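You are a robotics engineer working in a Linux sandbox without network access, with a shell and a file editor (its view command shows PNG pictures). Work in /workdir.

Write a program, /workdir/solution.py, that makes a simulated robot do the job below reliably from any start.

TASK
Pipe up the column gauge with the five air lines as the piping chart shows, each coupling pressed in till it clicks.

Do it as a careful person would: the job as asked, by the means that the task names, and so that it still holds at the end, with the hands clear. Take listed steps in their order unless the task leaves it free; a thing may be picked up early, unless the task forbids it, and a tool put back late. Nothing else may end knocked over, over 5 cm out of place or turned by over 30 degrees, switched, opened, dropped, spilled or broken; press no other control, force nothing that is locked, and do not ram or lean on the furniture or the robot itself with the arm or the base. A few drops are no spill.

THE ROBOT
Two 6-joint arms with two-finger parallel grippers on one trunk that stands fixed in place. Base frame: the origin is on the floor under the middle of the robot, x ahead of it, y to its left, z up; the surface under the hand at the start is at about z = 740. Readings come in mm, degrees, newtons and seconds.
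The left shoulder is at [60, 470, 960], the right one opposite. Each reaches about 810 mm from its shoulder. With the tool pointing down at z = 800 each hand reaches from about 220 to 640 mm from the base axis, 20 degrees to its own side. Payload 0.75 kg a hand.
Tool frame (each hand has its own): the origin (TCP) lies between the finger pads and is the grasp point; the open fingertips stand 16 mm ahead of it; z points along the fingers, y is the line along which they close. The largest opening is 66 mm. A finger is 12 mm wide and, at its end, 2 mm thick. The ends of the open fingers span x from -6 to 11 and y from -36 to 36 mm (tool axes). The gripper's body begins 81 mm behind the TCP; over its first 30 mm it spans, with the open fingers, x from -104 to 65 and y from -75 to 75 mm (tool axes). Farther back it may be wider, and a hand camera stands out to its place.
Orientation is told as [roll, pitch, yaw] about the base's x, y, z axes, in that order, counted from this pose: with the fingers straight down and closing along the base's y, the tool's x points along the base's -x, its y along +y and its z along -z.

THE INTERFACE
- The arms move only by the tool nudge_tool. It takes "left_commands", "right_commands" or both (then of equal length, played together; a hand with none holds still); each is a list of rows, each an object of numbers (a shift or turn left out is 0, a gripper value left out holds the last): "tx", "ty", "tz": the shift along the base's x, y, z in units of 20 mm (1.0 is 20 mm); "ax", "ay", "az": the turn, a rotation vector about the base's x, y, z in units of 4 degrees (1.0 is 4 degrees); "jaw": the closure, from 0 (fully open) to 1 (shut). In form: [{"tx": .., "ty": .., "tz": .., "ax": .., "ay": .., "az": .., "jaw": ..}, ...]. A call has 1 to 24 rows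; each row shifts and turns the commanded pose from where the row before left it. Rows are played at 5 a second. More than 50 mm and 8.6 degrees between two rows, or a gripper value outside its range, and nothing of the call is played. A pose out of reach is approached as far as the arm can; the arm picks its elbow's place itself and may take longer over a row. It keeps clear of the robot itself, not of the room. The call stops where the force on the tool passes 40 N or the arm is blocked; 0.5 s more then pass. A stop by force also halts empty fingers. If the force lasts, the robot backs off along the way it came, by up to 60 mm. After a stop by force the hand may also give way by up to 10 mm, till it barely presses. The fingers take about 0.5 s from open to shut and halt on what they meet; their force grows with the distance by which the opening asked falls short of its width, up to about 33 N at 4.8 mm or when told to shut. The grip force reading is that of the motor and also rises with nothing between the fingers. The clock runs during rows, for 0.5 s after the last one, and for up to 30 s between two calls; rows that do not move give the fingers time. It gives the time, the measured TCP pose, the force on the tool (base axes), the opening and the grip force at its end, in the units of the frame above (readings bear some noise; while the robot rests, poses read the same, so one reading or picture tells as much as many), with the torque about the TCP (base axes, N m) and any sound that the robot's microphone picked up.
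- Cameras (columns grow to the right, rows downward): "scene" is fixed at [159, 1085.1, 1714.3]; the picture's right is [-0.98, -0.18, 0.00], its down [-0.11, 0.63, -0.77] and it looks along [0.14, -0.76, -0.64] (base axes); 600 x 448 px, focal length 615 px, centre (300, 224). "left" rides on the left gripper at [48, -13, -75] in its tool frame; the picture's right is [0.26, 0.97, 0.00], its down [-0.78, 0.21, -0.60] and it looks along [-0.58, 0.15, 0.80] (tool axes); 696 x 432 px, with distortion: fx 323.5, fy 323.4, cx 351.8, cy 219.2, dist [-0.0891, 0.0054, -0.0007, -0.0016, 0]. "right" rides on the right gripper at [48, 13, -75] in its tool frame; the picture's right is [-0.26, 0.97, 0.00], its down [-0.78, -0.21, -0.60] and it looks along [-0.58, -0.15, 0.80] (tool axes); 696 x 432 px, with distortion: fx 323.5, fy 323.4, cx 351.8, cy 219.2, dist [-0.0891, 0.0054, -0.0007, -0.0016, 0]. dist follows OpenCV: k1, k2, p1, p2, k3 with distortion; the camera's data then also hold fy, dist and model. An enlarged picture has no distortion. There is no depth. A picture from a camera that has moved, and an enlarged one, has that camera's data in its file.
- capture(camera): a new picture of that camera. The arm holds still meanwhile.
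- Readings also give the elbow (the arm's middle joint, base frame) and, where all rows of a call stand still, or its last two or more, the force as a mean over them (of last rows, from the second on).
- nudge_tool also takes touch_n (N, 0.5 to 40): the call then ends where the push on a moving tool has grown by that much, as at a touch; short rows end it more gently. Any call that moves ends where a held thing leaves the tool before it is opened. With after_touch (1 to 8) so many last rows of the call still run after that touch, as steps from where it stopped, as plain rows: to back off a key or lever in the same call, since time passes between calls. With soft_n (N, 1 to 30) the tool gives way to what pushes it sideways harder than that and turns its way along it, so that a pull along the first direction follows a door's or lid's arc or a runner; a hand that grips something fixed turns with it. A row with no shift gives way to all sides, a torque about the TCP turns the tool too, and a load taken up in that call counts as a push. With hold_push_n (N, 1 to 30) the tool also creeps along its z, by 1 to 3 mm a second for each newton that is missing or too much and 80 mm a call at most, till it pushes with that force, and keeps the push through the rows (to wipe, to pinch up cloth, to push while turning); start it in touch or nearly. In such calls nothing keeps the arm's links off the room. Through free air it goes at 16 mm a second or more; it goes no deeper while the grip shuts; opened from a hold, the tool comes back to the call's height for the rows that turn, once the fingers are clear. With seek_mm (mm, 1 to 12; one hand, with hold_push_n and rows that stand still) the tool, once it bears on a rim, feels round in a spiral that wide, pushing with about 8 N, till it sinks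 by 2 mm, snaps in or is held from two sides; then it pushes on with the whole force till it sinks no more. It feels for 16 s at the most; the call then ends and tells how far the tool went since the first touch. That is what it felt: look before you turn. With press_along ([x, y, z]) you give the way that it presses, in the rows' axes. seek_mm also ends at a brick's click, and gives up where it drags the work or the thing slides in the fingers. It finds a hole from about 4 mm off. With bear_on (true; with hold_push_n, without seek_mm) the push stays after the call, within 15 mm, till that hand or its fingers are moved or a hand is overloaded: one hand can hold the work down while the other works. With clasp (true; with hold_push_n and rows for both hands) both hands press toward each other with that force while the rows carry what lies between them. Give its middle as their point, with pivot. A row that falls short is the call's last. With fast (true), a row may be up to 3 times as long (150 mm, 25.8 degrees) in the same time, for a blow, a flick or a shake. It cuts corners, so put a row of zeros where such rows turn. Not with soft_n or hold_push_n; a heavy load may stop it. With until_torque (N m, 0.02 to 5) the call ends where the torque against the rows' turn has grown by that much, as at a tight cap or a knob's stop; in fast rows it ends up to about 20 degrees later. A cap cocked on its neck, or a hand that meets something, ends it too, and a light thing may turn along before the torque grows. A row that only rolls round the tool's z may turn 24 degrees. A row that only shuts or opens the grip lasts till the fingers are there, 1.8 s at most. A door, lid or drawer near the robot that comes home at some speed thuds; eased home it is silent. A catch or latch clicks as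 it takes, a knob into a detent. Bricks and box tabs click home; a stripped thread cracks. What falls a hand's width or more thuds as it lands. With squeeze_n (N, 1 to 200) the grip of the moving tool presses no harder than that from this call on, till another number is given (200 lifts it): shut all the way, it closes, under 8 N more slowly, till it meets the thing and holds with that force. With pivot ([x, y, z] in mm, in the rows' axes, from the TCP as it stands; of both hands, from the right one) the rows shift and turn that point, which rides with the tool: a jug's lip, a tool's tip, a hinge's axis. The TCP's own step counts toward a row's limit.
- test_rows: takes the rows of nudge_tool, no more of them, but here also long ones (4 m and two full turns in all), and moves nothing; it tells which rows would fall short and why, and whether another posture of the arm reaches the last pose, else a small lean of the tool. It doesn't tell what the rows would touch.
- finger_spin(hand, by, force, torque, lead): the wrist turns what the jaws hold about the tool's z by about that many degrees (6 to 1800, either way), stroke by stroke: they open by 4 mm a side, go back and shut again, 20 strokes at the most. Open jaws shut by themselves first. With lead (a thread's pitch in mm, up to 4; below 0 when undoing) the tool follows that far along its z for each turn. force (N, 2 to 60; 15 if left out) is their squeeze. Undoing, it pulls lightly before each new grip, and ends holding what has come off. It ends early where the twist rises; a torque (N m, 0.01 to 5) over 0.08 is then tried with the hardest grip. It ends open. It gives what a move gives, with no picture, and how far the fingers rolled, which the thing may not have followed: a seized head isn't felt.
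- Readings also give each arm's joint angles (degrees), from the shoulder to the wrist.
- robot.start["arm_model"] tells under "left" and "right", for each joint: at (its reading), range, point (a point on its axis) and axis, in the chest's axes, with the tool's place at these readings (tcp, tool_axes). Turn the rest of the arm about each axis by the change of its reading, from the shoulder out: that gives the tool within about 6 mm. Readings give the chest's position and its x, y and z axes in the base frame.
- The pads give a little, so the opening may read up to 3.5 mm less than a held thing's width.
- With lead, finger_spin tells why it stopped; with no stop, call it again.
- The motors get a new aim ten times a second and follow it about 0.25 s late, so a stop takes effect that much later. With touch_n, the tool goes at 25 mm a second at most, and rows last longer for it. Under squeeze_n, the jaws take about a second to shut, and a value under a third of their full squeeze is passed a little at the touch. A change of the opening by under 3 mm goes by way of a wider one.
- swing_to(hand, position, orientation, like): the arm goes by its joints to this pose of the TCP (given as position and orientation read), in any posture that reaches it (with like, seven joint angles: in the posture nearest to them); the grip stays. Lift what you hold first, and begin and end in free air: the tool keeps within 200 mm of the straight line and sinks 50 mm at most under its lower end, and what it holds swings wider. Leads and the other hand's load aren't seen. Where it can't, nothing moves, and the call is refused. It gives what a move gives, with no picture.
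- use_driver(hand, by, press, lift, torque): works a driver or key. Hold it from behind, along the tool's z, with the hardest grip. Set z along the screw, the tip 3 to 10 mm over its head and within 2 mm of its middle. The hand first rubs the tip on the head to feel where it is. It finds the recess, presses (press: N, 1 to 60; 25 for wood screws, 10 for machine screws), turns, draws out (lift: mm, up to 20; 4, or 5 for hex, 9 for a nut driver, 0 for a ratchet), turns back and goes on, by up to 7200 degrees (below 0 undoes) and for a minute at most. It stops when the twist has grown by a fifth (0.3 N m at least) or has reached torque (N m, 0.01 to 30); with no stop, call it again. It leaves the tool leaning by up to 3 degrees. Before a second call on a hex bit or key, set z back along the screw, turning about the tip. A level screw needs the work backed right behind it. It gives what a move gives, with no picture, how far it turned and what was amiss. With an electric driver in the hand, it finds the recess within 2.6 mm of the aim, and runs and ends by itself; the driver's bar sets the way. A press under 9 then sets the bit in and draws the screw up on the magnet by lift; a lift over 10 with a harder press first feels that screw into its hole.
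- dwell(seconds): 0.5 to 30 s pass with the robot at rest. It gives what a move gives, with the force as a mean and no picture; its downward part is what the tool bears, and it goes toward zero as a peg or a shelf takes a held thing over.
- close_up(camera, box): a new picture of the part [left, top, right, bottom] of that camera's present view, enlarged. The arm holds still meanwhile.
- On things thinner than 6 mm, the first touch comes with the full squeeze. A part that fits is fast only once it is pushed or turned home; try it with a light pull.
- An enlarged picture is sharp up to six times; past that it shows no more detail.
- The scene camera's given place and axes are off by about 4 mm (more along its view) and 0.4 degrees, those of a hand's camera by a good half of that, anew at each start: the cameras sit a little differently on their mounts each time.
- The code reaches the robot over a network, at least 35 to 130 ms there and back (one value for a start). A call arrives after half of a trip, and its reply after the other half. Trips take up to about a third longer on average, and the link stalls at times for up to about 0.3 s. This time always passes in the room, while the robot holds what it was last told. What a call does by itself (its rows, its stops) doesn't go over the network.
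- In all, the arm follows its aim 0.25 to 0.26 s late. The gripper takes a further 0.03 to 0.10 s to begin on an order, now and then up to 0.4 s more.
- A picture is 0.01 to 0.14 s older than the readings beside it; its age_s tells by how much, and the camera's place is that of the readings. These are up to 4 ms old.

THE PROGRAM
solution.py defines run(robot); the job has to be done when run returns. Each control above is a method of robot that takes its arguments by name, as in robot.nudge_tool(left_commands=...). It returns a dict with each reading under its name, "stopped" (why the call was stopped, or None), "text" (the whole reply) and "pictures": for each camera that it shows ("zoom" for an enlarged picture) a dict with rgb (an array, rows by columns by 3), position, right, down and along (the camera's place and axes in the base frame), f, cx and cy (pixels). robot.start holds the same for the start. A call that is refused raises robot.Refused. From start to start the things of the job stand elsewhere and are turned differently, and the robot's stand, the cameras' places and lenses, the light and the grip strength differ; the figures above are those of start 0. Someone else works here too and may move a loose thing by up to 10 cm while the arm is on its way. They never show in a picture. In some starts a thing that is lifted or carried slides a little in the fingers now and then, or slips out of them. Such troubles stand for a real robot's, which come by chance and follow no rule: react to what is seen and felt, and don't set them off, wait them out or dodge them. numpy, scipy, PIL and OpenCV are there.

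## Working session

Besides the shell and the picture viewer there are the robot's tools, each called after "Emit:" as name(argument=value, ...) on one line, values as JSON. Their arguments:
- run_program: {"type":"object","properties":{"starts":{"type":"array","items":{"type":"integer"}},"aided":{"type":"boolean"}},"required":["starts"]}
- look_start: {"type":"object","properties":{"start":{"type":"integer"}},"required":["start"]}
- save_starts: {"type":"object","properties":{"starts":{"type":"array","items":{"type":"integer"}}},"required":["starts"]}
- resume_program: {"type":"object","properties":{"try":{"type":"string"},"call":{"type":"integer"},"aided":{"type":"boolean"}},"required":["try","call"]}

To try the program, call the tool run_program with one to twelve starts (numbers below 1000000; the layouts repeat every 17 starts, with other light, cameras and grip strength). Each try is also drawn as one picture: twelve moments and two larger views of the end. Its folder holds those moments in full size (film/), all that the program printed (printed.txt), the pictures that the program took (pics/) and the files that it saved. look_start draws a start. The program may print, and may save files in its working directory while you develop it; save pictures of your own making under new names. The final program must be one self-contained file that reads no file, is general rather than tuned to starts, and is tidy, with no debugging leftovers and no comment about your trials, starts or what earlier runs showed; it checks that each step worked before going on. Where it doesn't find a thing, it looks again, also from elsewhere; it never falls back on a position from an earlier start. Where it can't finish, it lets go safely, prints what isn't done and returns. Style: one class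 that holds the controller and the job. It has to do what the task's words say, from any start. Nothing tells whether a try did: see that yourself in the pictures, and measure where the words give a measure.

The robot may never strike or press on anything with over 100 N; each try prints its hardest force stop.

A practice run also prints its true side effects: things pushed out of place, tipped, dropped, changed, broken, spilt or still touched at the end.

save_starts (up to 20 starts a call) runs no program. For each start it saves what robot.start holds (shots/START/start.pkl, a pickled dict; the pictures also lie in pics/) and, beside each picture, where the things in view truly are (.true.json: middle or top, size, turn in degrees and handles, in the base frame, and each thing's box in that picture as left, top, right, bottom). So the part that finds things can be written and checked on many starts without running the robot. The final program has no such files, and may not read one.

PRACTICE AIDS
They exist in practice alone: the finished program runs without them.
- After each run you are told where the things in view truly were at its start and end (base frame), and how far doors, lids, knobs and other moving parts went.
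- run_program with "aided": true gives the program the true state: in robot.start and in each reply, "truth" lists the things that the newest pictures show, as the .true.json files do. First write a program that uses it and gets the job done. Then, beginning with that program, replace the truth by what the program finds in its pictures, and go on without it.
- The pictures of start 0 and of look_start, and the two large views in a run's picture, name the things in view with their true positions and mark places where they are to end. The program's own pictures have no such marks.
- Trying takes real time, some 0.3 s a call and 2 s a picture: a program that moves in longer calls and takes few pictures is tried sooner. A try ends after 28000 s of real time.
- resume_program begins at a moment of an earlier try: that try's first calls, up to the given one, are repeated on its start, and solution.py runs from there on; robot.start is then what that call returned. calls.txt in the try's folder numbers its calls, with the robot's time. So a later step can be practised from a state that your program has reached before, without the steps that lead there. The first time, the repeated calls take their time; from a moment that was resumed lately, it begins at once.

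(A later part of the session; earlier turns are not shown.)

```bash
            if not self.come_down(hand, tcp, axes, heights, within=0.08 * heights[-1] + 0.6):
                return False
        for touch in (6, 11):
            self.move(hand, tcp - 5 * UP, axes, step=5, touch_n=touch)
            dbg("   touch", self.pose(hand)[0] - tcp, self.reading["stopped"] is not None, self.reading[hand + "_contact_force"])  #D
            if self.pose(hand)[0][2] < tcp[2] + 3:
                break
        if self.pose(hand)[0][2] > tcp[2] + 7:
            return False
        self.set_fingers(hand, 0)
        dbg("   width", self.opening(hand))  #D
        return self.holds(hand) and self.rise(hand, step=15) and self.holds(hand)

    def lay_down(self, hand, spot, lean, tether):
        tcp = grip_point(spot.p, spot.yaw, lean)
        if self.travel(hand, tcp + (CARRY_Z - tcp[2]) * UP, spot.yaw, lean, tether, step=30):
            self.move(hand, tcp + 25 * UP, tool_axes(spot.yaw, lean), step=20)
            self.move(hand, tcp - 10 * UP, step=5, touch_n=6)

    def measure_held(self, hand):
        """See how the coupling sits in the fingers. False if it can't be pressed in like that."""
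        tcp, axes = self.pose(hand)
        nominal = turn([0, 90 - GRIP_LEAN, 0])
        middle = np.array([0, 0, 11.6])
        view = self.picture_of(hand, tcp + np.r_[middle + 31 * nominal[:, 2] + 9 * STAR, middle - 4 * nominal[:, 2] + 7 * STAR] @ axes.T)
        poses = []
        for swivel in range(-18, 19, 6):
            R = view.axes @ nominal @ turn([0, swivel, 0])
            poses += [(view.tcp + view.axes @ [0, 0, z] + GRIP_BACK * R[:, 2], R) for z in (6, 9.5, 13)]
        fit = fit_coupling(view, poses, 7)
        self.held = (fit.p - view.tcp) @ view.axes, view.axes.T @ fit.R
        dbg("   held %.2f" % fit.share, self.held[0], turn_of(self.held[1]))  #D
        return fit.share > 0.4 and norm(turn_of(nominal.T @ self.held[1])) < 18

    def nose(self):
        """The tip of the held coupling, in the tool frame."""
        return self.held[0] + HALF_LENGTH * self.held[1][:, 2]

    def locate_port(self, hand, place, leaning, span):
        """Look at a port's nut. Gives where the nose has to go and how the camera sees level things lean, or None."""
        tcp, axes = self.pose(hand)
        points = place - 3 * UP + (10 + span) * STAR
        if span < 8:
            points = np.r_[points, tcp + axes @ self.held[0] + 5 * STAR]
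        view = self.picture_of(hand, points)
        if span < 8:
            before = view.tcp + view.axes @ self.held[0], view.axes @ self.held[1]
            fit = fit_outline(view, coupling_outline, before, (1, 1, 1, 2, 2, 0.01))
            dbg("   drift %.2f" % fit.share, (fit.p - before[0]) @ view.axes, turn_of(before[1].T @ fit.R))  #D
            if fit.share > 0.45:
                self.held = (fit.p - view.tcp) @ view.axes, view.axes.T @ fit.R
            elif not self.measure_held(hand):
                return None
        nut = fit_nut(view, place, leaning @ self.row_axes, span)
        dbg("   nut %.2f" % nut.share, nut.p - place, turn_of(nut.R))  #D
        if nut.share < 0.55 or norm(nut.p - place) > 1.3 * span + 5:
            return None
        leaning = nut.R @ self.row_axes.T
        tip = view.tcp + view.axes @ self.nose()
        return tip + (nut.p - tip) @ leaning, leaning

    def aim(self, hand, place, leaning):
        """The tool's pose with the nose's tip at a place and the coupling upright."""
        axes = self.pose(hand)[1]
        axes = turn(np.degrees(np.cross(axes @ self.held[1][:, 2], -leaning[:, 2]))) @ axes
        return place - axes @ self.nose(), axes

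    def plug(self, hand, port, plan, tether):
        """Carry the held coupling to a port, coming from the front, and press it in. True once it has clicked."""
        place, leaning = self.port(port), np.eye(3)
        front = -self.row_axes[:, 0]
        if not (self.travel(hand, place + plan.ahead * front + 80 * UP, plan.yaw, GRIP_LEAN - 90, tether, step=30)
                and self.holds(hand) and self.measure_held(hand)):
            return False
        back, aside = level(plan.yaw), level(plan.yaw + 90)
        for offset in ((32, 16, 24), (32, -16, 24), (15, 0, 30)):
            if not self.move(hand, *self.aim(hand, place + np.array([back, aside, UP]).T @ offset, leaning), step=25, rest=2):
                return False
            seen = self.locate_port(hand, place, leaning, 17)
            if seen:
                break
        else:
            return False
        dbg("   port off", seen[0] - place)  #D
        for push in (18, 22, 22):
            place, leaning = seen
            if not self.come_down(hand, *self.aim(hand, place, leaning), (18, 11), within=2.5) or not self.holds(hand):
                return False
            seen = self.locate_port(hand, place, leaning, 5) or seen
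            tcp, axes = self.aim(hand, *seen)
            self.come_down(hand, tcp, axes, (7, 4))
            if self.press(hand, push, tcp):
                return True
            self.move(hand, tcp + 15 * UP, step=8)
            if not (self.holds(hand) and self.measure_held(hand)):
                break
        return False

    def press(self, hand, push, mouth):
        """Press the coupling straight down, feeling for the socket, till it clicks."""
        self.clicked = False
        down = {hand + "_commands": [{}] * 3, "press_along": [0, 0, -1]}
        self.call("nudge_tool", **down, hold_push_n=push, seek_mm=4)
        dbg("   press", self.clicked, self.pose(hand)[0] - mouth, self.reading[hand + "_contact_force"], self.reading.get("the %s tool went since the first touch" % hand), (self.reading["stopped"] or "")[28:90])  #D
        if not self.clicked and self.pose(hand)[0][2] < mouth[2] - 4:
            self.call("nudge_tool", **{**down, hand + "_commands": [{}] * 8}, hold_push_n=push + 4)
            dbg("   press on", self.clicked, self.pose(hand)[0] - mouth, self.reading[hand + "_contact_force"])  #D
        return self.clicked

    def let_go(self, hand):
        """Open the fingers and draw them back along their length, out from under any hose."""
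        self.set_fingers(hand, 30)
        axes = self.pose(hand)[1]
        self.shift(hand, -45 * axes[:, 2], step=15)
        self.shift(hand, -45 * axes[:, 2], step=25)
        self.rise(hand)

    def put_back(self, hand, end):
        """Lay a coupling that couldn't be plugged on the table again."""
        self.rise(hand, TABLE_Z + 115)
        ahead = self.from_row(self.pose(hand)[0])[0]
        self.shift(hand, -self.row_axes[:, 0] * max(ahead + 100, 0), step=25)
        if self.holds(hand):
            plugs = {(h, port): self.plan_plug(h, port) for h in SIDE for port in CHART[end.colour]}
            spot = self.plan_lay_down(hand, end, GRIP_LEAN, plugs)[1] or end
            self.lay_down(hand, spot, GRIP_LEAN, self.tether(end.colour))

    def carry_out(self, step):
        hand, end, tether = step.hand, step.end, self.tether(step.end.colour)
        self.park("left" if hand == "right" else "right")
        if not self.pick(hand, end, step.grip):
            dbg("  PICK FAILED")  #D
            self.missed_grips.append((end.colour, end.p))
        elif step.port is None:
            self.lay_down(hand, step.spot, step.grip.lean, tether)
        else:
            if step.drag:
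                self.travel(hand, step.drag.p, step.drag.yaw, 0, step=25)
            if self.holds(hand) and self.plug(hand, step.port, step.plug, tether):
                self.seated[step.port] = end.colour
            else:
                dbg("  PLUG FAILED", self.opening(hand))  #D
                dbg_scene(self, self.port(step.port))  #D
                self.missed_ports.append((step.port, hand, step.plug.yaw))
                self.put_back(hand, end)
        self.let_go(hand)

    # ------------------------------------------------------------------------------------------ the job

    def run(self):
        if self.find_ports():
            fruitless = 0
            while len(self.seated) < len(PORTS) and fruitless < 4:
                done = len(self.seated)
                self.survey(fruitless)
                step = self.choose()
                if step:
                    self.carry_out(step)
                fruitless = 0 if len(self.seated) > done else fruitless + 1
        for hand in SIDE:
            self.park(hand)
        for colour in filter(self.free_ports, CHART):
            print(f"Not done: the {colour} line is not in port {' or '.join(self.free_ports(colour))}.")


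def run(robot):
    GaugePiper(robot).run()
EOF
cat > d_dev.py <<'EOF'


# ---- development only ----
import pickle, time, traceback
np.set_printoptions(precision=1, suppress=True, linewidth=200)
DEV = SimpleNamespace(n=0, pic=0, truth={}, me=None, tops=[], t0=time.time(), states=[])
def dbg(*a):
    print(*[('%.1f' % x if isinstance(x, float) else x) for x in a], flush=True)
def dbg_call(me, name, args, reply):
    DEV.n += 1; DEV.me = me
    if reply.get('truth') is not None and name in ('close_up', 'capture'): DEV.seen = reply['truth']; DEV.all = getattr(DEV, 'all', []) + reply['truth']
    s = reply.get('stopped')
    if s and 'touch_n' not in args and 'seek_mm' not in args: dbg('   STOP call', DEV.n, s[:110])
    if 'out of reach' in reply.get('text', ''): dbg('   REACH call', DEV.n, [l for l in reply['text'].split('\n') if 'out of reach' in l][0][:120])
    if reply.get('heard') and 'hold_push_n' not in args: dbg('   HEARD call', DEV.n, reply['heard'])
def dbg_fit(view, pixels, good):
    if getattr(view, 'im', None) is None: view.im = view.rgb[..., ::-1].copy()
    for u, g in zip(pixels, good): cv2.circle(view.im, (int(np.clip(u[0], -99, 999) * 16), int(np.clip(u[1], -99, 999) * 16)), 14, (0, 255, 0) if g else (0, 0, 255), -1, cv2.LINE_AA, 4)
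    cv2.putText(view.im, str(DEV.n), (5, 22), 0, .7, (255, 0, 255), 2)
    cv2.imwrite('fit%03d.jpg' % DEV.n, view.im)
def dbg_top(me, top, found, save=False):
    if save: cv2.imwrite('lost%03d.jpg' % DEV.n, top.rgb[::-1, ::-1, ::-1])
    else: DEV.tops.append(top)
def dbg_survey(me):
    lo = me.row_origin[:2] + [-330, -600]; im = np.zeros((400, 1240, 3), np.float32); best = np.full(im.shape[:2], 1e9)
    X, Y = np.meshgrid(np.arange(400) + lo[0], np.arange(1240) + lo[1], indexing='ij')
    for t in DEV.tops:
        a = sample(t.rgb, np.dstack([Y - t.corner[1], X - t.corner[0]])); d = np.hypot(X - t.eye[0] - 150, Y - t.eye[1]) + 1e9 * (cv2.erode(a.sum(2), np.ones((3, 3))) < 1)
        im[d < best] = a[d < best]; best = np.minimum(best, d)
    DEV.tops = []; im = im[::-1, ::-1, ::-1].astype(np.uint8).copy(); px = lambda p: (int(1239 - p[1] + lo[1]), int(399 - p[0] + lo[0])); out = []
    for c, ends in me.loose.items():
        for e in ends:
            cv2.line(im, px(e.p + 24 * level(e.yaw)), px(e.p + 45 * level(e.yaw)), (255, 0, 255), 1); cv2.putText(im, '%s%.1f/%.1f' % (c[:3], e.score, e.clutter), px(e.p + [-22, 30, 0]), 0, .4, (255, 0, 255), 1)
            T = [t['centre'] for t in getattr(DEV, 'all', []) if t['name'] == c + ' coupling']
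            out.append('%s(%.0f,%.0f,%.0f s%.2f c%.1f%s)' % (c[:3], *e.p[:2], e.yaw, e.score, e.clutter, ' e%.0f' % min(norm(e.p - t) for t in T) if T else ''))
    DEV.all = []
    cv2.putText(im, str(DEV.n), (5, 22), 0, .7, (255, 0, 255), 2); cv2.imwrite('map%03d.jpg' % DEV.n, im)
    dbg('SURVEY call', DEV.n, 't=%.0f real %.0f' % (me.reading['clock'], time.time() - DEV.t0), *out)
    pickle.dump({k: v for k, v in me.__dict__.items() if k not in ('robot', 'reading')}, open('state%03d.pkl' % DEV.n, 'wb'))
def dbg_steps(me, steps):
    for s in sorted(steps, key=lambda s: s.cost + s.rank)[:1]:
        dbg('STEP', s.hand, s.end.colour, s.end.p[:2], '->', s.port or (s.spot and (s.spot.p[:2], round(s.spot.yaw))), 'cost', float(s.cost), 'rank', s.rank, 'lean', s.grip.lean, 'skew', s.grip.skew,
            *(('az', float(wrap(s.plug.yaw - 180)), 'ahead', s.plug.ahead, 'drag', s.drag and s.drag.p[:2]) if s.port else ()))
def dbg_scene(me, X, half=130):
    v = DEV.scene; u = project(v, X); w = min(v.f[0] * half / ((X - v.p) @ v.R[:, 2]), 299); h = w * 448 / 600; u = np.clip(u, [w, h], [600 - w, 448 - h])
    r = me.call('close_up', camera='scene', box=[float(b) for b in (u[0] - w, u[1] - h, u[0] + w, u[1] + h)]); cv2.imwrite('scene%03d.jpg' % DEV.n, r['pictures']['zoom']['rgb'][..., ::-1])
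def run(robot):
    DEV.scene = make_view(robot.start['pictures']['scene'])
    me = GaugePiper(robot)
    try:
        me.run()
        me.survey()
        dbg('RESULT', len(me.seated), 'misses', len(me.missed_grips), len(me.missed_ports))
    except Exception: traceback.print_exc(); print(traceback.format_exc())
EOF
cd /workdir && cat > build.sh <<'EOF'
#!/bin/bash
cd /workdir
if [ "$1" = final ]; then cat src/a_geometry.py src/b_vision.py src/c_job.py | grep -v '#D$' > solution.py
else cat src/a_geometry.py src/b_vision.py src/c_job.py src/d_dev.py $1 > solution.py; fi
python3 -m py_compile solution.py && wc -l solution.py
EOF
chmod +x build.sh && ./build.sh
cat > t.py <<'EOF'
import solution as S, numpy as np, pickle, json, time
from types import SimpleNamespace as NS
rows=np.load('v/rows.npy')
for i in range(17):
    st=pickle.load(open('shots/%d/start.pkl'%i,'rb')); me=S.GaugePiper(NS(start=st))
    me.row_origin=np.r_[np.round(rows[i,:2],-1),782]
    T=json.load(open('shots/%d/pics/000_scene.true.json'%i))['things']
    me.loose={c:[] for c in S.CHART}; me.strands={}
    for c in S.CHART:
        ln=[t for t in T if t['name']==c+' air line']
        P=np.array(ln[0]['corners']); me.strands[c]=np.concatenate([np.linspace(a,b,int(np.linalg.norm(a-b))) for a,b in zip(P[:-1,:2],P[1:,:2])])
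        for t in T:
            if t['name']==c+' coupling':
                C=np.array(t['centre']); e=min(P,key=lambda x:abs(np.linalg.norm(C-x)-21)); y=t['yaw']+90
                if S.level(y)@(C-e)<0: y+=180
                me.loose[c].append(NS(colour=c,p=C,yaw=S.wrap(y),score=1,clutter=0))
    print('==',i,me.row_origin[:2]); out=[]; t0=time.time()
    S.dbg_steps=lambda *a:0
    for k in range(16):
        if len(me.seated)==10: break
        s=me.choose()
        if s is None: out.append('STUCK'); break
        far=[e for e in me.loose[s.end.colour] if e is not s.end]
        if s.port:
            me.seated[s.port]=s.end.colour; me.loose[s.end.colour]=far
            out.append('%s:%s/%d/%d%s'%(s.hand[0],s.port,S.wrap(s.plug.yaw-180),s.cost,'+drag' if s.drag else '')); W=s.drag and s.drag.p*[1,1,0]+[0,0,747]
        else:
            out.append('%s:MOVE-%s(l%d)'%(s.hand[0],s.end.colour,s.grip.lean)); s.end.p=s.spot.p; s.end.yaw=s.spot.yaw; W=s.spot.p
        if W is not None and far:
            f=far[0]; L=np.sqrt(S.LINE_LENGTH[f.colour]**2-123**2)
            if S.norm(f.p-W)>L: f.yaw=S.bearing(f.p-W); f.p=W+L*S.unit(f.p-W)
    print(' '.join(out),'%.0fs'%(time.time()-t0))
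EOF
python3 t.py
```

```text
1076 solution.py
== 0 [540. -20.]
l:2/-10/1 r:BORE/-5/0 l:1/0/0 r:RING/-5/0 l:3/-20/19 r:WIDTH/-20/5 l:A/5/0 l:BLOW/25/1 r:AIR/30/55 l:MOVE-blue(l0) l:B/5/0 2s
== 1 [540.  80.]
l:2/0/0 l:1/0/0 r:RING/-5/0 l:BORE/-30/16 l:A/20/1 l:BLOW/-35/2 l:B/10/25+drag l:AIR/5/0 l:3/0/45 r:MOVE-green(l18) r:WIDTH/-5/0 2s
== 2 [490. -20.]
l:1/0/0 r:RING/-5/0 l:A/5/0 l:BLOW/35/2 r:3/0/47+drag r:WIDTH/-30/2 l:2/-5/45 r:AIR/20/50 l:MOVE-red(l33) r:BORE/0/0 r:MOVE-blue(l33) l:B/0/0 3s
== 3 [ 590. -120.]
r:BORE/-15/18+drag r:2/-5/0 r:RING/-20/13+drag r:1/0/0 l:A/5/0 l:BLOW/15/1 r:WIDTH/30/22+drag r:3/-5/0 r:AIR/10/48 r:MOVE-blue(l33) l:B/5/0 2s
== 4 [590.  30.]
l:3/-15/6 l:2/-5/0 r:BORE/-5/0 l:1/0/0 r:WIDTH/-15/1 r:RING/-10/16 l:A/20/1 l:BLOW/30/2 l:MOVE-blue(l0) l:B/15/23+drag l:AIR/5/0 2s
== 5 [540. -20.]
l:3/-20/7 r:2/0/0 r:BORE/-5/0 l:1/0/0 r:RING/-5/0 r:WIDTH/-20/1 l:A/5/0 l:BLOW/25/1 r:AIR/30/55 r:MOVE-blue(l33) l:B/5/0 2s
== 6 [590.  30.]
l:3/-15/6 l:2/-5/0 r:BORE/-5/0 l:1/0/0 r:RING/-10/0 r:WIDTH/-15/11 l:A/20/14+drag l:BLOW/30/2 r:MOVE-blue(l33) l:B/15/24+drag l:AIR/5/0 2s
== 7 [490. -20.]
l:3/-20/3 l:2/-5/0 l:1/0/0 r:RING/-5/0 r:BORE/0/9 r:WIDTH/-30/2 l:A/5/0 l:BLOW/35/2 r:AIR/20/50 r:MOVE-blue(l33) l:B/0/0 2s
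== 8 [540. -20.]
l:3/-20/7 l:2/-10/1 r:BORE/-5/0 l:1/0/12 r:RING/-5/6 r:WIDTH/-20/1 l:A/5/3 l:BLOW/25/1 r:MOVE-blue(l33) r:AIR/30/10 l:B/5/0 3s
== 9 [ 540. -120.]
r:2/0/6 r:BORE/-10/0 l:1/-15/4 r:RING/-20/1 l:A/5/0 l:BLOW/10/0 r:WIDTH/35/22+drag r:3/-5/0 r:AIR/5/45 r:MOVE-blue(l33) l:B/0/0 2s
== 10 [ 540. -120.]
l:2/-55/21 r:BORE/-10/0 r:RING/-20/21+drag r:1/0/0 r:WIDTH/35/22+drag r:3/-5/0 l:A/5/12+drag l:BLOW/10/0 r:AIR/5/45 r:MOVE-blue(l33) l:B/0/0 2s
== 11 [540. -70.]
l:2/-15/6 r:BORE/-5/0 l:1/-10/0 r:RING/-10/0 l:A/5/0 l:BLOW/10/0 r:WIDTH/-30/22+drag r:3/0/0 r:AIR/15/48 r:MOVE-blue(l33) l:B/0/0 2s
== 12 [540. -20.]
l:3/-20/7 l:1/0/0 r:RING/-5/0 r:WIDTH/-20/1 l:A/5/13+drag l:BLOW/25/1 l:2/-10/46 r:AIR/30/55 r:MOVE-blue(l33) l:B/5/0 l:MOVE-red(l33) r:BORE/-5/0 2s
== 13 [540. -20.]
l:3/-20/7 l:2/-10/1 r:BORE/-5/0 r:WIDTH/-20/1 l:1/0/19+drag r:RING/-5/0 l:A/5/0 l:BLOW/25/1 r:AIR/30/10 l:B/5/1 1s
== 14 [540. -20.]
l:3/-20/7 l:2/-10/1 r:BORE/-5/0 l:1/0/0 r:RING/-5/0 r:WIDTH/-20/1 l:A/5/0 l:BLOW/25/1 r:MOVE-blue(l33) r:AIR/30/10 l:B/5/0 1s
== 15 [540. -20.]
l:3/-20/7 l:2/-10/1 r:BORE/-5/0 l:1/0/0 r:RING/-5/0 l:A/5/0 l:BLOW/25/1 r:WIDTH/-20/23 r:AIR/30/55 r:MOVE-blue(l33) l:B/5/0 2s
== 16 [540. -70.]
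l:2/-15/6 r:BORE/-5/0 l:1/-10/0 r:RING/-10/0 l:A/5/0 l:BLOW/10/0 r:WIDTH/-30/28+drag r:3/0/0 r:AIR/15/48 r:MOVE-blue(l33) l:B/0/0 2s
```

```bash
cd /workdir && cat build.sh && wc -l src/*.py && cat src/a_geometry.py
```

```text
#!/bin/bash
cd /workdir
if [ "$1" = final ]; then cat src/a_geometry.py src/b_vision.py src/c_job.py | grep -v '#D$' > solution.py
else cat src/a_geometry.py src/b_vision.py src/c_job.py src/d_dev.py $1 > solution.py; fi
python3 -m py_compile solution.py && wc -l solution.py
  124 src/a_geometry.py
  320 src/b_vision.py
  578 src/c_job.py
   54 src/d_dev.py
 1076 total
"""Pipe up the column gauge: press the ten couplings of five air lines into the ports that the chart names.

Lengths are in mm and angles in degrees, in the base frame unless said otherwise.
"""
from types import SimpleNamespace

import cv2
import numpy as np
from scipy.optimize import least_squares
from scipy.spatial.transform import Rotation

# The piping chart, and each line's length between the middles of its couplings.
CHART = {"black": ("BLOW", "A"), "blue": ("B", "AIR"), "yellow": ("1", "RING"),
         "red": ("2", "BORE"), "green": ("3", "WIDTH")}
LINE_LENGTH = {"black": 345, "blue": 363, "yellow": 563, "red": 423, "green": 543}

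# The ports are hex nuts in one row; each is given by its distance to the left of port 2.
PORTS = {"BLOW": 417.5, "A": 303, "B": 248.5, "AIR": 120, "1": 60, "2": 0, "3": -60,
         "BORE": -175, "RING": -265, "WIDTH": -355}
# In this order a finished line seldom hangs across a port that is still free.
PORT_ORDER = ("3", "2", "BORE", "1", "RING", "WIDTH", "BLOW", "A", "B", "AIR")

TABLE_Z = 740
NUT_Z = TABLE_Z + 42
CARRY_Z = TABLE_Z + 130
BLOCK_FRONT, TABLE_FRONT = -33, -290     # ahead of the row of ports

# A coupling: brass nose, steel sleeve, coloured collar. Its frame has z toward the nose.
HALF_LENGTH, RADIUS, NOSE_RADIUS, NOSE_LENGTH, SLEEVE_END = 21.5, 7, 3.4, 13, 25
LYING_Z = TABLE_Z + RADIUS

# A coupling is gripped this far behind its middle, with the fingers leaning toward its nose, so that
# the hand's camera sees both the nose and the port while it is pressed in.
GRIP_BACK, GRIP_LEAN = 8, 33
FULL_OPENING, PICK_OPENING = 66, 25

SIDE = {"left": 1, "right": -1}
UP = np.array([0, 0, 1.0])
STAR = np.r_[np.eye(3), -np.eye(3)]


def unit(v):
    return v / np.linalg.norm(v, axis=-1, keepdims=True)


def norm(v):
    return float(np.linalg.norm(v))


def wrap(angle):
    return (angle + 180) % 360 - 180


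def ramp(x, zero, one):
    return np.clip((x - zero) / (one - zero), 0, 1)


def turn(vector):
    return cv2.Rodrigues(np.radians(np.asarray(vector, float)))[0]


def turn_of(axes):
    return np.degrees(Rotation.from_matrix(axes).as_rotvec())


def level(yaw):
    return np.array([np.cos(np.radians(yaw)), np.sin(np.radians(yaw)), 0])


def bearing(v):
    return float(np.degrees(np.arctan2(v[1], v[0])))


def tool_axes(yaw, lean):
    """Tool axes with level fingers: x points toward yaw, and z leans that way from straight down."""
    a, s, c = level(yaw), np.sin(np.radians(lean)), np.cos(np.radians(lean))
    return np.array([c * a + s * UP, [a[1], -a[0], 0], s * a - c * UP]).T


def yaw_and_lean(axes):
    yaw = bearing([-axes[1, 1], axes[0, 1]])
    return yaw, float(np.degrees(np.arctan2(axes[:, 2] @ level(yaw), -axes[2, 2])))


def grip_point(centre, yaw, lean):
    """Where the TCP stands when the fingertips touch the table on both sides of a lying coupling."""
    axes = tool_axes(yaw, lean)
    drop = -min(axes[2] @ [x, 0, 16] for x in (-6, 11))
    return centre - GRIP_BACK * level(yaw) - axes[:, 2] * (drop - RADIUS) / -axes[2, 2]


def shoulder(hand):
    return np.array([60, 470 * SIDE[hand], 960.0])


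def posture(hand, tcp, axes):
    """The wrist's reach and its three joint angles at a pose, or None if the arm can't take it."""
    wrist = tcp - 199.7 * axes[:, 2] - shoulder(hand)
    reach, upper, fore = norm(wrist), 306, 300
    if not 190 < reach < 594:
        return None
    slope = np.degrees(np.arctan2(np.hypot(wrist[0], wrist[1]), wrist[2]))
    lift = slope - np.degrees(np.arccos((upper**2 + reach**2 - fore**2) / (2 * upper * reach))) - 11.3
    pitch = slope + np.degrees(np.arccos((fore**2 + reach**2 - upper**2) / (2 * fore * reach)))
    m = (turn([0, 0, bearing(wrist)]) @ turn([0, pitch, 0])).T @ axes
    roll, spin = bearing(m[:, 2]), bearing([-m[2, 0], m[2, 1]])
    bend = np.degrees(np.arccos(np.clip(m[2, 2], -1, 1)))
    if lift > 68 or bend > 121 or max(abs(roll), abs(spin)) > 171:
        return None
    return SimpleNamespace(reach=reach, roll=roll, bend=bend, spin=spin)


def finger_points(opening, side):
    return np.array([(x, side * (opening / 2 + y), z)
                     for z, back, front, thick in ((16, -6, 11, 2), (-10, -12, 17, 9), (-35, -19, 24, 15), (-60, -25, 32, 20))
                     for x in (back, front) for y in (0, thick)])


def hand_points(opening):
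    """Corners of the fingers, the rail and the camera housings, in the tool frame."""
    half = np.array([(22, 75, -81), (-22, 75, -81), (22, 75, -110), (-22, 75, -110), (22, 45, -81), (-22, 45, -81),
                     (-104, 25, -100), (-112, 25, -135), (-62, 25, -118), (66, 24, -82), (56, 24, -68)])
    half = np.r_[half, finger_points(opening, 1)]
    return np.r_[half, half * [1, -1, 1]]
```

```bash
cd /workdir && cat src/b_vision.py
```

```text
# ---------------------------------------------------------------------------------------------- pictures

def make_view(picture):
    u, _, vt = np.linalg.svd(np.array([picture["right"], picture["down"], picture["along"]], float).T)
    return SimpleNamespace(rgb=picture["rgb"], p=np.array(picture["position"], float), R=u @ vt,
                           f=np.array([picture["f"], picture.get("fy", picture["f"])]),
                           c=np.array([picture["cx"], picture["cy"]]) - 0.5,
                           dist=np.array(picture.get("dist", np.zeros(5)), float))


def project(view, points):
    q = (points - view.p) @ view.R
    depth = np.maximum(q[..., 2], 1.0)
    x, y = q[..., 0] / depth, q[..., 1] / depth
    k1, k2, p1, p2, k3 = view.dist
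    r = np.minimum(x * x + y * y, 3.0)
    g = 1 + r * (k1 + r * (k2 + r * k3))
    return np.stack([x * g + 2 * p1 * x * y + p2 * (r + 2 * x * x),
                     y * g + p1 * (r + 2 * y * y) + 2 * p2 * x * y], -1) * view.f + view.c


def rays(view, pixels):
    """Rays of unit depth through pixels of an enlarged picture."""
    q = (np.array(pixels, float).reshape(-1, 2) - view.c) / view.f
    return np.c_[q, np.ones(len(q))] @ view.R.T


def inside(view, pixels, margin=1):
    size = np.array(view.rgb.shape[1::-1])
    return np.all((pixels > margin) & (pixels < size - 1 - margin), -1)


def sample(image, pixels):
    grid = pixels.reshape(-1, pixels.shape[-2], 2).astype(np.float32)
    parts = [cv2.remap(image, grid[i:i + 30000], None, cv2.INTER_LINEAR, borderMode=cv2.BORDER_REPLICATE)
             for i in range(0, len(grid), 30000)]
    return np.concatenate(parts).reshape(pixels.shape[:-1] + image.shape[2:])


def tints(rgb, seen):
    """How well each pixel fits each colour, with the table taken as white."""
    pixels = rgb[seen][::7]
    pale = pixels[np.ptp(pixels, axis=1) < 0.3 * pixels.mean(1) + 5]
    white = np.full(3, 200.0)
    if len(pale) > 20:
        white = np.median(pale[pale.mean(1) >= 0.7 * np.percentile(pale.mean(1), 95)], 0) + 1
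    hue, sat, val = cv2.cvtColor((rgb / white).astype(np.float32), cv2.COLOR_RGB2HSV).transpose(2, 0, 1)
    sat = sat * val / (val + 0.04)
    maps = {name: ramp(np.abs(wrap(hue - middle)), width + 8, width - 4) * ramp(sat, 0.18, 0.38)
            for name, middle, width in (("red", 0, 22), ("yellow", 45, 17), ("green", 138, 35), ("blue", 216, 22))}
    maps["brass"] = ramp(np.abs(hue - 43), 27, 17) * ramp(sat, 0.12, 0.32)
    maps["grey"] = ramp(sat, 0.4, 0.2)
    maps["black"] = maps["grey"] * ramp(val, 0.58, 0.4)
    maps["value"] = val
    return {name: (m * seen).astype(np.float32) for name, m in maps.items()}


def top_view(view, z):
    """The picture laid out on a level plane, 1 mm a pixel, x along the rows; the fingers are left out."""
    height, width = view.rgb.shape[:2]
    corners = rays(view, [(u, v) for u in (0, width) for v in (0, height)])
    corners = corners[:, :2] * (view.p[2] - z) / np.maximum(-corners[:, 2:], 1e-3)
    low, high = view.p[:2] + np.clip([corners.min(0) - 10, corners.max(0) + 10], -550, 550)
    y, x = np.meshgrid(np.arange(low[1], high[1] + 30), np.arange(low[0], high[0] + 30))
    pixels = project(view, np.dstack([x, y, np.full(x.shape, z)]))
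    free = np.ones((height, width), np.uint8)
    for finger in view.fingers:
        outline = cv2.convexHull(np.clip(project(view, finger), -20000, 20000).astype(np.int32))
        cv2.fillConvexPoly(free, outline, 0)
    seen = inside(view, pixels) & (sample(free, pixels) > 0)
    seen[[0, -1]] = seen[:, [0, -1]] = False
    scale = view.f[0] * -view.R[2, 2] / (view.p[2] - z)
    rgb = sample(cv2.GaussianBlur(view.rgb, (0, 0), max(0.35 * scale, 0.3)), pixels).astype(np.float32)
    return SimpleNamespace(corner=low, z=z, eye=view.p, maps=tints(rgb, seen),
                           rgb=rgb * seen[..., None],  #D
                           )


def peaks(score, least, apart):
    found = np.argwhere((score > least) & (score >= cv2.dilate(score, np.ones((apart, apart)))))
    return found[np.argsort(-score[tuple(found.T)])]


def find_nuts(top):
    """The middles of brass rings of a nut's size."""
    radius = np.hypot(*np.mgrid[-21:22, -21:22])

    def ring(inner, outer):
        kernel = ((radius >= inner) & (radius <= outer)).astype(np.float32)
        return cv2.filter2D(top.maps["brass"], -1, kernel / kernel.sum())

    score = ring(5.5, 8.2)**2 * (1 - ring(0, 3)) * np.clip(1 - 2 * ring(17, 21), 0, 1)
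    score = cv2.GaussianBlur(score, (0, 0), 1)
    nuts = []
    for i, j in peaks(score, 0.3, 25)[:14]:
        w = np.maximum(cv2.getRectSubPix(score, (7, 7), (float(j), float(i))) - 0.6 * score[i, j], 0)
        nuts.append(np.r_[top.corner + [i, j] + np.array([w.sum(1), w.sum(0)]) @ np.arange(-3, 4) / w.sum(), top.z])
    return nuts


def match_row(nuts):
    """Pairs (index of a nut, port) for the placing of the row of ports that explains the most nuts."""
    names, marks = list(PORTS), np.array(list(PORTS.values()))
    spots = np.array([nut[1] + 1j * nut[0] for nut in nuts])
    best, pairs = 0, []
    for i, j in np.ndindex(len(spots), len(spots)):
        for a, b in zip(*np.triu_indices(len(marks), 1)):
            scale = (spots[i] - spots[j]) / (marks[a] - marks[b])
            if abs(scale - 1) < 0.25:
                miss = np.abs(spots[:, None] - spots[i] - scale * (marks - marks[a]))
                score = np.exp(-(miss.min(0) / 9)**2).sum()
                if score > best:
                    best, pairs = score, [(k, names[m.argmin()]) for k, m in enumerate(miss) if m.min() < 22]
    return pairs


def patch(along, across):
    return np.array([(a, b) for a in along for b in across], float)


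# Parts of a lying coupling and of what lies round it: height over its axis, points along and across it.
PARTS = {"collar": (7, patch((-19, -15, -11, -7), (-4.5, -1.5, 1.5, 4.5))),
         "sleeve": (6, patch((-0.5, 2.5, 5.5), (-4, -2, 0, 2, 4))),
         "nose": (3, patch((13, 15, 17, 19), (-1.5, 0, 1.5))),
         "hose": (0, patch((-26, -29, -32), (0,))),
         "round nose": (0, np.r_[patch((11, 14, 17, 20, 23), (-8, 8)), patch((28,), (-6, -3, 0, 3, 6))]),
         "beside collar": (0, patch((-18, -14, -10, -6), (-11.5, 11.5))),
         "beside hose": (0, patch((-29, -33), (-7, 7)))}


def coupling_score(top, colour, poses):
    """How much each pose (x, y, yaw) looks like a lying coupling of this colour, from 0 to 1."""
    c, s = np.cos(np.radians(poses[:, 2:])), np.sin(np.radians(poses[:, 2:]))
    eye = (top.eye[:2] - poses[0, :2]) / (top.eye[2] - top.z)
    x, y = poses[:, :1] - top.corner[0], poses[:, 1:2] - top.corner[1]

    def at(name, part):
        height, points = PARTS[part]
        a, b = points[:, 0] - height * (eye[0] * c + eye[1] * s), points[:, 1]
        return sample(top.maps[name], np.stack([y + a * s + b * c, x + a * c - b * s], -1))

    def mean(name, part):
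        return at(name, part).mean(1)

    sleeve, stray = at("grey", "sleeve").reshape(-1, 3, 5).mean(1), at("brass", "round nose")
    terms = [mean(colour, "collar")**1.5, (sleeve.min(1) + sleeve.mean(1)) / 2,
             0.15 + 0.85 * mean("brass", "nose"), 1 - 0.3 * stray.max(1) - 0.6 * stray.mean(1)]
    if colour == "black":
        dark = mean("value", "collar") + 0.02
        flanks, behind = (at("value", part).reshape(len(poses), -1, 2).mean(1) for part in ("beside collar", "beside hose"))
        terms += [ramp(mean("value", "sleeve") / dark, 1.1, 1.7), ramp(flanks.max(1) / dark, 1.1, 2.2),
                  0.25 + 0.75 * ramp(behind.mean(1) / (mean("value", "hose") + 0.02), 1.05, 1.7),
                  0.5 + 0.5 * ramp(behind.min(1) / dark, 1.0, 1.5)]
    else:
        terms += [1 - 0.9 * mean(colour, "beside collar"), 0.5 + 0.5 * mean(colour, "hose"),
                  1 - 0.7 * mean(colour, "beside hose")]
    return np.prod(terms, 0)


def find_couplings(top, colour):
    """Lying couplings of one colour, searched for round each blob that may be a collar."""
    blobs = cv2.GaussianBlur(top.maps[colour], (0, 0), 3.5) - 0.8 * cv2.GaussianBlur(top.maps[colour], (0, 0), 10)
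    found = []
    for collar in peaks(blobs, 0.25, 9)[:40] + top.corner:
        trials = np.mgrid[-3:4:3, -3:4:3, 0:360:10].reshape(3, -1).T.astype(float)
        for step in (1.5, 0.7, 0):
            yaws = np.radians(trials[:, 2])
            poses = trials + np.c_[collar + 12.5 * np.c_[np.cos(yaws), np.sin(yaws)], 0 * yaws]
            score = coupling_score(top, colour, poses)
            if score.max() < 0.08:
                break
            trials = trials[score.argmax()] + step * np.mgrid[-2:3, -2:3, -6:7:3].reshape(3, -1).T
        if score.max() > 0.22:
            pose = poses[score > 0.95 * score.max()].mean(0)
            found.append(SimpleNamespace(colour=colour, p=np.r_[pose[:2], top.z], yaw=wrap(pose[2]), score=score.max()))
    return found


def find_strands(top):
    """Points on the hoses and collars, by colour, 2 mm apart."""
    value = top.maps["value"]
    ridge = cv2.morphologyEx(value, cv2.MORPH_CLOSE, np.ones((9, 9)))
    masks = {colour: top.maps[colour] > 0.6 for colour in CHART}
    masks["black"] &= (value < 0.4) & (value < 0.5 * ridge)
    return {colour: 2 * np.argwhere(mask[::2, ::2]) + top.corner for colour, mask in masks.items()}


def clutter(strands, colour, centre, yaw, spread=0):
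    """How much of other lines lies where the fingers would grip a coupling; a hose across it gives about 1."""
    points = np.concatenate([p for c, p in strands.items() if c != colour]) - centre[:2]
    along, across = points @ level(yaw)[:2], np.abs(points @ level(yaw + 90)[:2])
    near = (np.abs(along + GRIP_BACK + 1) < 13 + spread) & (across < 16 + spread)
    return (0.5 * near.sum() + 3 * (near & (across < 5)).sum()) / 30


# ---------------------------------------------------------------------------------------------- edge fits
# An outline is a list of curves (points, outward directions, whether the edge is one of brass).

def arc(radius, z, first, last, count):
    angles = np.linspace(first, last, count)
    return np.c_[radius * np.cos(angles), radius * np.sin(angles), np.full(count, z)]


def nut_outline(eye):
    """The upper and side edges of a port's nut and the rim of its socket; the origin is the top's middle."""
    corners = np.concatenate([arc(r, z, 0, 5 * np.pi / 3, 6) for r, z in ((9.2, 0), (10.4, -0.65), (10.4, -7.2))])
    toward = unit(eye)
    right = unit(np.cross(UP, toward) + [1e-6, 0, 0])
    flat = (corners - eye) @ np.array([right, np.cross(toward, right)]).T / -((corners - eye) @ toward)[:, None]
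    hull = cv2.convexHull((flat * 1000).astype(np.float32), returnPoints=False)[:, 0]
    rim = arc(4.6, 0.26, 0, 2 * np.pi * 39 / 40, 40)
    curves = [(rim, -rim, True)]
    for i, j in zip(hull, np.roll(hull, -1)):
        length = norm(flat[i] - flat[j]) * norm(eye)
        if length >= 2.5 and min(i, j) < 12:
            points = corners[i] + np.linspace(0.7 / length, 1 - 0.7 / length, int(length / 0.8))[:, None] * (corners[j] - corners[i])
            curves.append((points, points + 3.6 * UP, True))
    return curves


def coupling_outline(eye):
    """The flanks of nose, sleeve and collar, and the near halves of the rims between them."""
    facing, distance = np.arctan2(eye[1], eye[0]), np.hypot(eye[0], eye[1])
    curves = []
    for radius, first, last, brass in ((NOSE_RADIUS, 1.45, NOSE_LENGTH - 3, True), (RADIUS, NOSE_LENGTH + 1, SLEEVE_END - 0.5, False),
                                       (RADIUS, SLEEVE_END + 1, 2 * HALF_LENGTH - 2.2, False)):
        for side in (-1, 1):
            angle = facing + side * np.arccos(radius / max(distance, radius))
            points = arc(radius, 0, angle, angle, 1) + (HALF_LENGTH - np.arange(first, last, 0.6))[:, None] * UP
            curves.append((points, points * [1, 1, 0], brass))
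    for radius, back, span, count in ((NOSE_RADIUS - 0.95, 0, 1.1, 9), (RADIUS - 0.5, NOSE_LENGTH, 1.2, 24), (RADIUS, SLEEVE_END, 1.3, 26)):
        points = arc(radius, HALF_LENGTH - back, facing - span, facing + span, count)
        curves.append((points, UP + 0 * points, back == 0))
    return curves


def edge_points(view, outline, p, R):
    """An outline's points, their pixels, their outward normals in the picture, and which are brass."""
    curves = outline((view.p - p) @ R)
    points, outward = (np.concatenate([curve[k] for curve in curves]) for k in (0, 1))
    along = np.concatenate([np.gradient(curve[0], axis=0) for curve in curves])
    brass = np.concatenate([[curve[2]] * len(curve[0]) for curve in curves])
    pixels = project(view, p + points @ R.T)
    tangent, out = (project(view, p + (points + 0.01 * unit(d)) @ R.T) - pixels for d in (along, outward))
    normals = unit(np.c_[tangent[:, 1], -tangent[:, 0]])
    return points, pixels, normals * np.sign(np.sum(normals * out, 1))[:, None], brass


def log_channels(view, blur):
    logs = np.log(view.rgb.astype(np.float32) + 25)
    return cv2.GaussianBlur(np.dstack([logs, logs[..., 0] - logs[..., 2]]), (0, 0), blur)


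def edge_strength(step, brass):
    return np.where(brass, -step[..., 3], np.sqrt(np.mean(step[..., :3]**2, -1)))


def search_outline(view, outline, poses, span):
    """Of these poses, each shifted across the picture by up to span, the one that lies best on edges."""
    scale = view.f[0] / ((poses[0][0] - view.p) @ view.R[:, 2])
    blur = max(0.3 * scale, 1.0)
    channels = log_channels(view, blur) * np.float32(2.5 * blur)
    gx, gy = cv2.Sobel(channels, -1, 1, 0, scale=1 / 8), cv2.Sobel(channels, -1, 0, 1, scale=1 / 8)
    steps = np.arange(-span * scale, span * scale + 1, 1.5 * blur)
    shifts = np.stack(np.meshgrid(steps, steps), -1).reshape(-1, 2)
    best = (-np.inf,)
    for p, R in poses:
        _, pixels, normals, brass = (a[::2] for a in edge_points(view, outline, p, R))
        pixels = pixels + shifts[:, None]
        strength = edge_strength(sample(gx, pixels) * normals[:, :1] + sample(gy, pixels) * normals[:, 1:], brass)
        score = (np.tanh(strength / 0.35) * inside(view, pixels)) @ (1 + brass) / (1 + brass).sum()
        if score.max() > best[0]:
            ray = rays(view, project(view, p) + shifts[score.argmax()])[0]
            best = (score.max(), view.p + ray * ((p - view.p) @ view.R[:, 2]), R)
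    return best[1:]


def fit_outline(view, outline, start, leeway):
    """Pull an outline onto the picture's edges. Gives its pose and the share of it that lies on edges."""
    p, R = start
    leeway = np.array(leeway, float)
    scale = view.f[0] / ((p - view.p) @ view.R[:, 2])
    channels = log_channels(view, 0.9)
    for reach in (1.2, 0.8, 0.5, 0.3, 0.3):
        points, pixels, normals, brass = edge_points(view, outline, p, R)
        width = max(reach * scale, 2.5)
        offsets = np.arange(-np.ceil(width) - 2, np.ceil(width) + 2.1, 0.5)
        sideways = 0.15 * scale * np.c_[-normals[:, 1], normals[:, 0]]
        profile = np.mean([sample(channels, (pixels + k * sideways)[:, None] + offsets[:, None] * normals[:, None])
                           for k in range(-2, 3)], 0)
        strength, offsets = edge_strength(profile[:, 4:] - profile[:, :-4], brass[:, None]), offsets[2:-2]
        peak = np.pad((strength[:, 1:-1] >= strength[:, :-2]) & (strength[:, 1:-1] > strength[:, 2:]), ((0, 0), (1, 1)))
        merit = peak * np.minimum(strength, 0.25 + 0.2 * strength) * np.exp(-0.5 * (offsets / width)**2)
        k, i = np.arange(len(points)), np.clip(merit.argmax(1), 1, len(offsets) - 2)
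        before, top, after = strength[k, i - 1], strength[k, i], strength[k, i + 1]
        goals = pixels + normals * (offsets[i] + 0.25 * peak[k, i] * (before - after) / np.minimum(before - 2 * top + after, -1e-6))[:, None]
        trust = ramp(top, 0.02, 0.12) * peak[k, i] * inside(view, pixels)
        for step in range(5):
            misses = np.array([np.sum((project(view, p + R @ x[:3] + points @ (R @ turn(x[3:])).T) - goals) * normals, 1)
                               for x in np.r_[np.zeros((1, 6)), 0.01 * np.eye(6)]]) / scale
            miss, slopes = misses[0], (misses[1:] - misses[0]) / 0.01
            weight = trust / (1 + (miss / max(reach / (2 + step), 0.07, 0.7 / scale))**2)**2 / max(0.12, 1.2 / scale)**2
            drift = np.r_[(p - start[0]) @ R, turn_of(start[1].T @ R)]
            x = -np.linalg.solve((slopes * weight) @ slopes.T + np.diag(leeway**-2), slopes @ (weight * miss) + drift / leeway**2)
            p, R = p + R @ x[:3], R @ turn(x[3:])
    good = (np.abs(miss) < max(0.12, 1 / scale)) & (trust > 0.3)
    dbg_fit(view, pixels, good)  #D
    return SimpleNamespace(p=p, R=R, share=good.sum() / max(inside(view, pixels).sum(), 0.6 * len(good)))


def fit_coupling(view, poses, span):
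    return fit_outline(view, coupling_outline, search_outline(view, coupling_outline, poses, span), (10, 10, 10, 8, 8, 0.01))


def fit_nut(view, place, axes, span):
    ray = unit(place - view.p)
    poses = [(place + depth * ray, axes) for depth in np.linspace(-span, span, int(span / 2.5) + 1)]
    return fit_outline(view, nut_outline, search_outline(view, nut_outline, poses, span), (10, 10, 10, 6, 6, 10))
```

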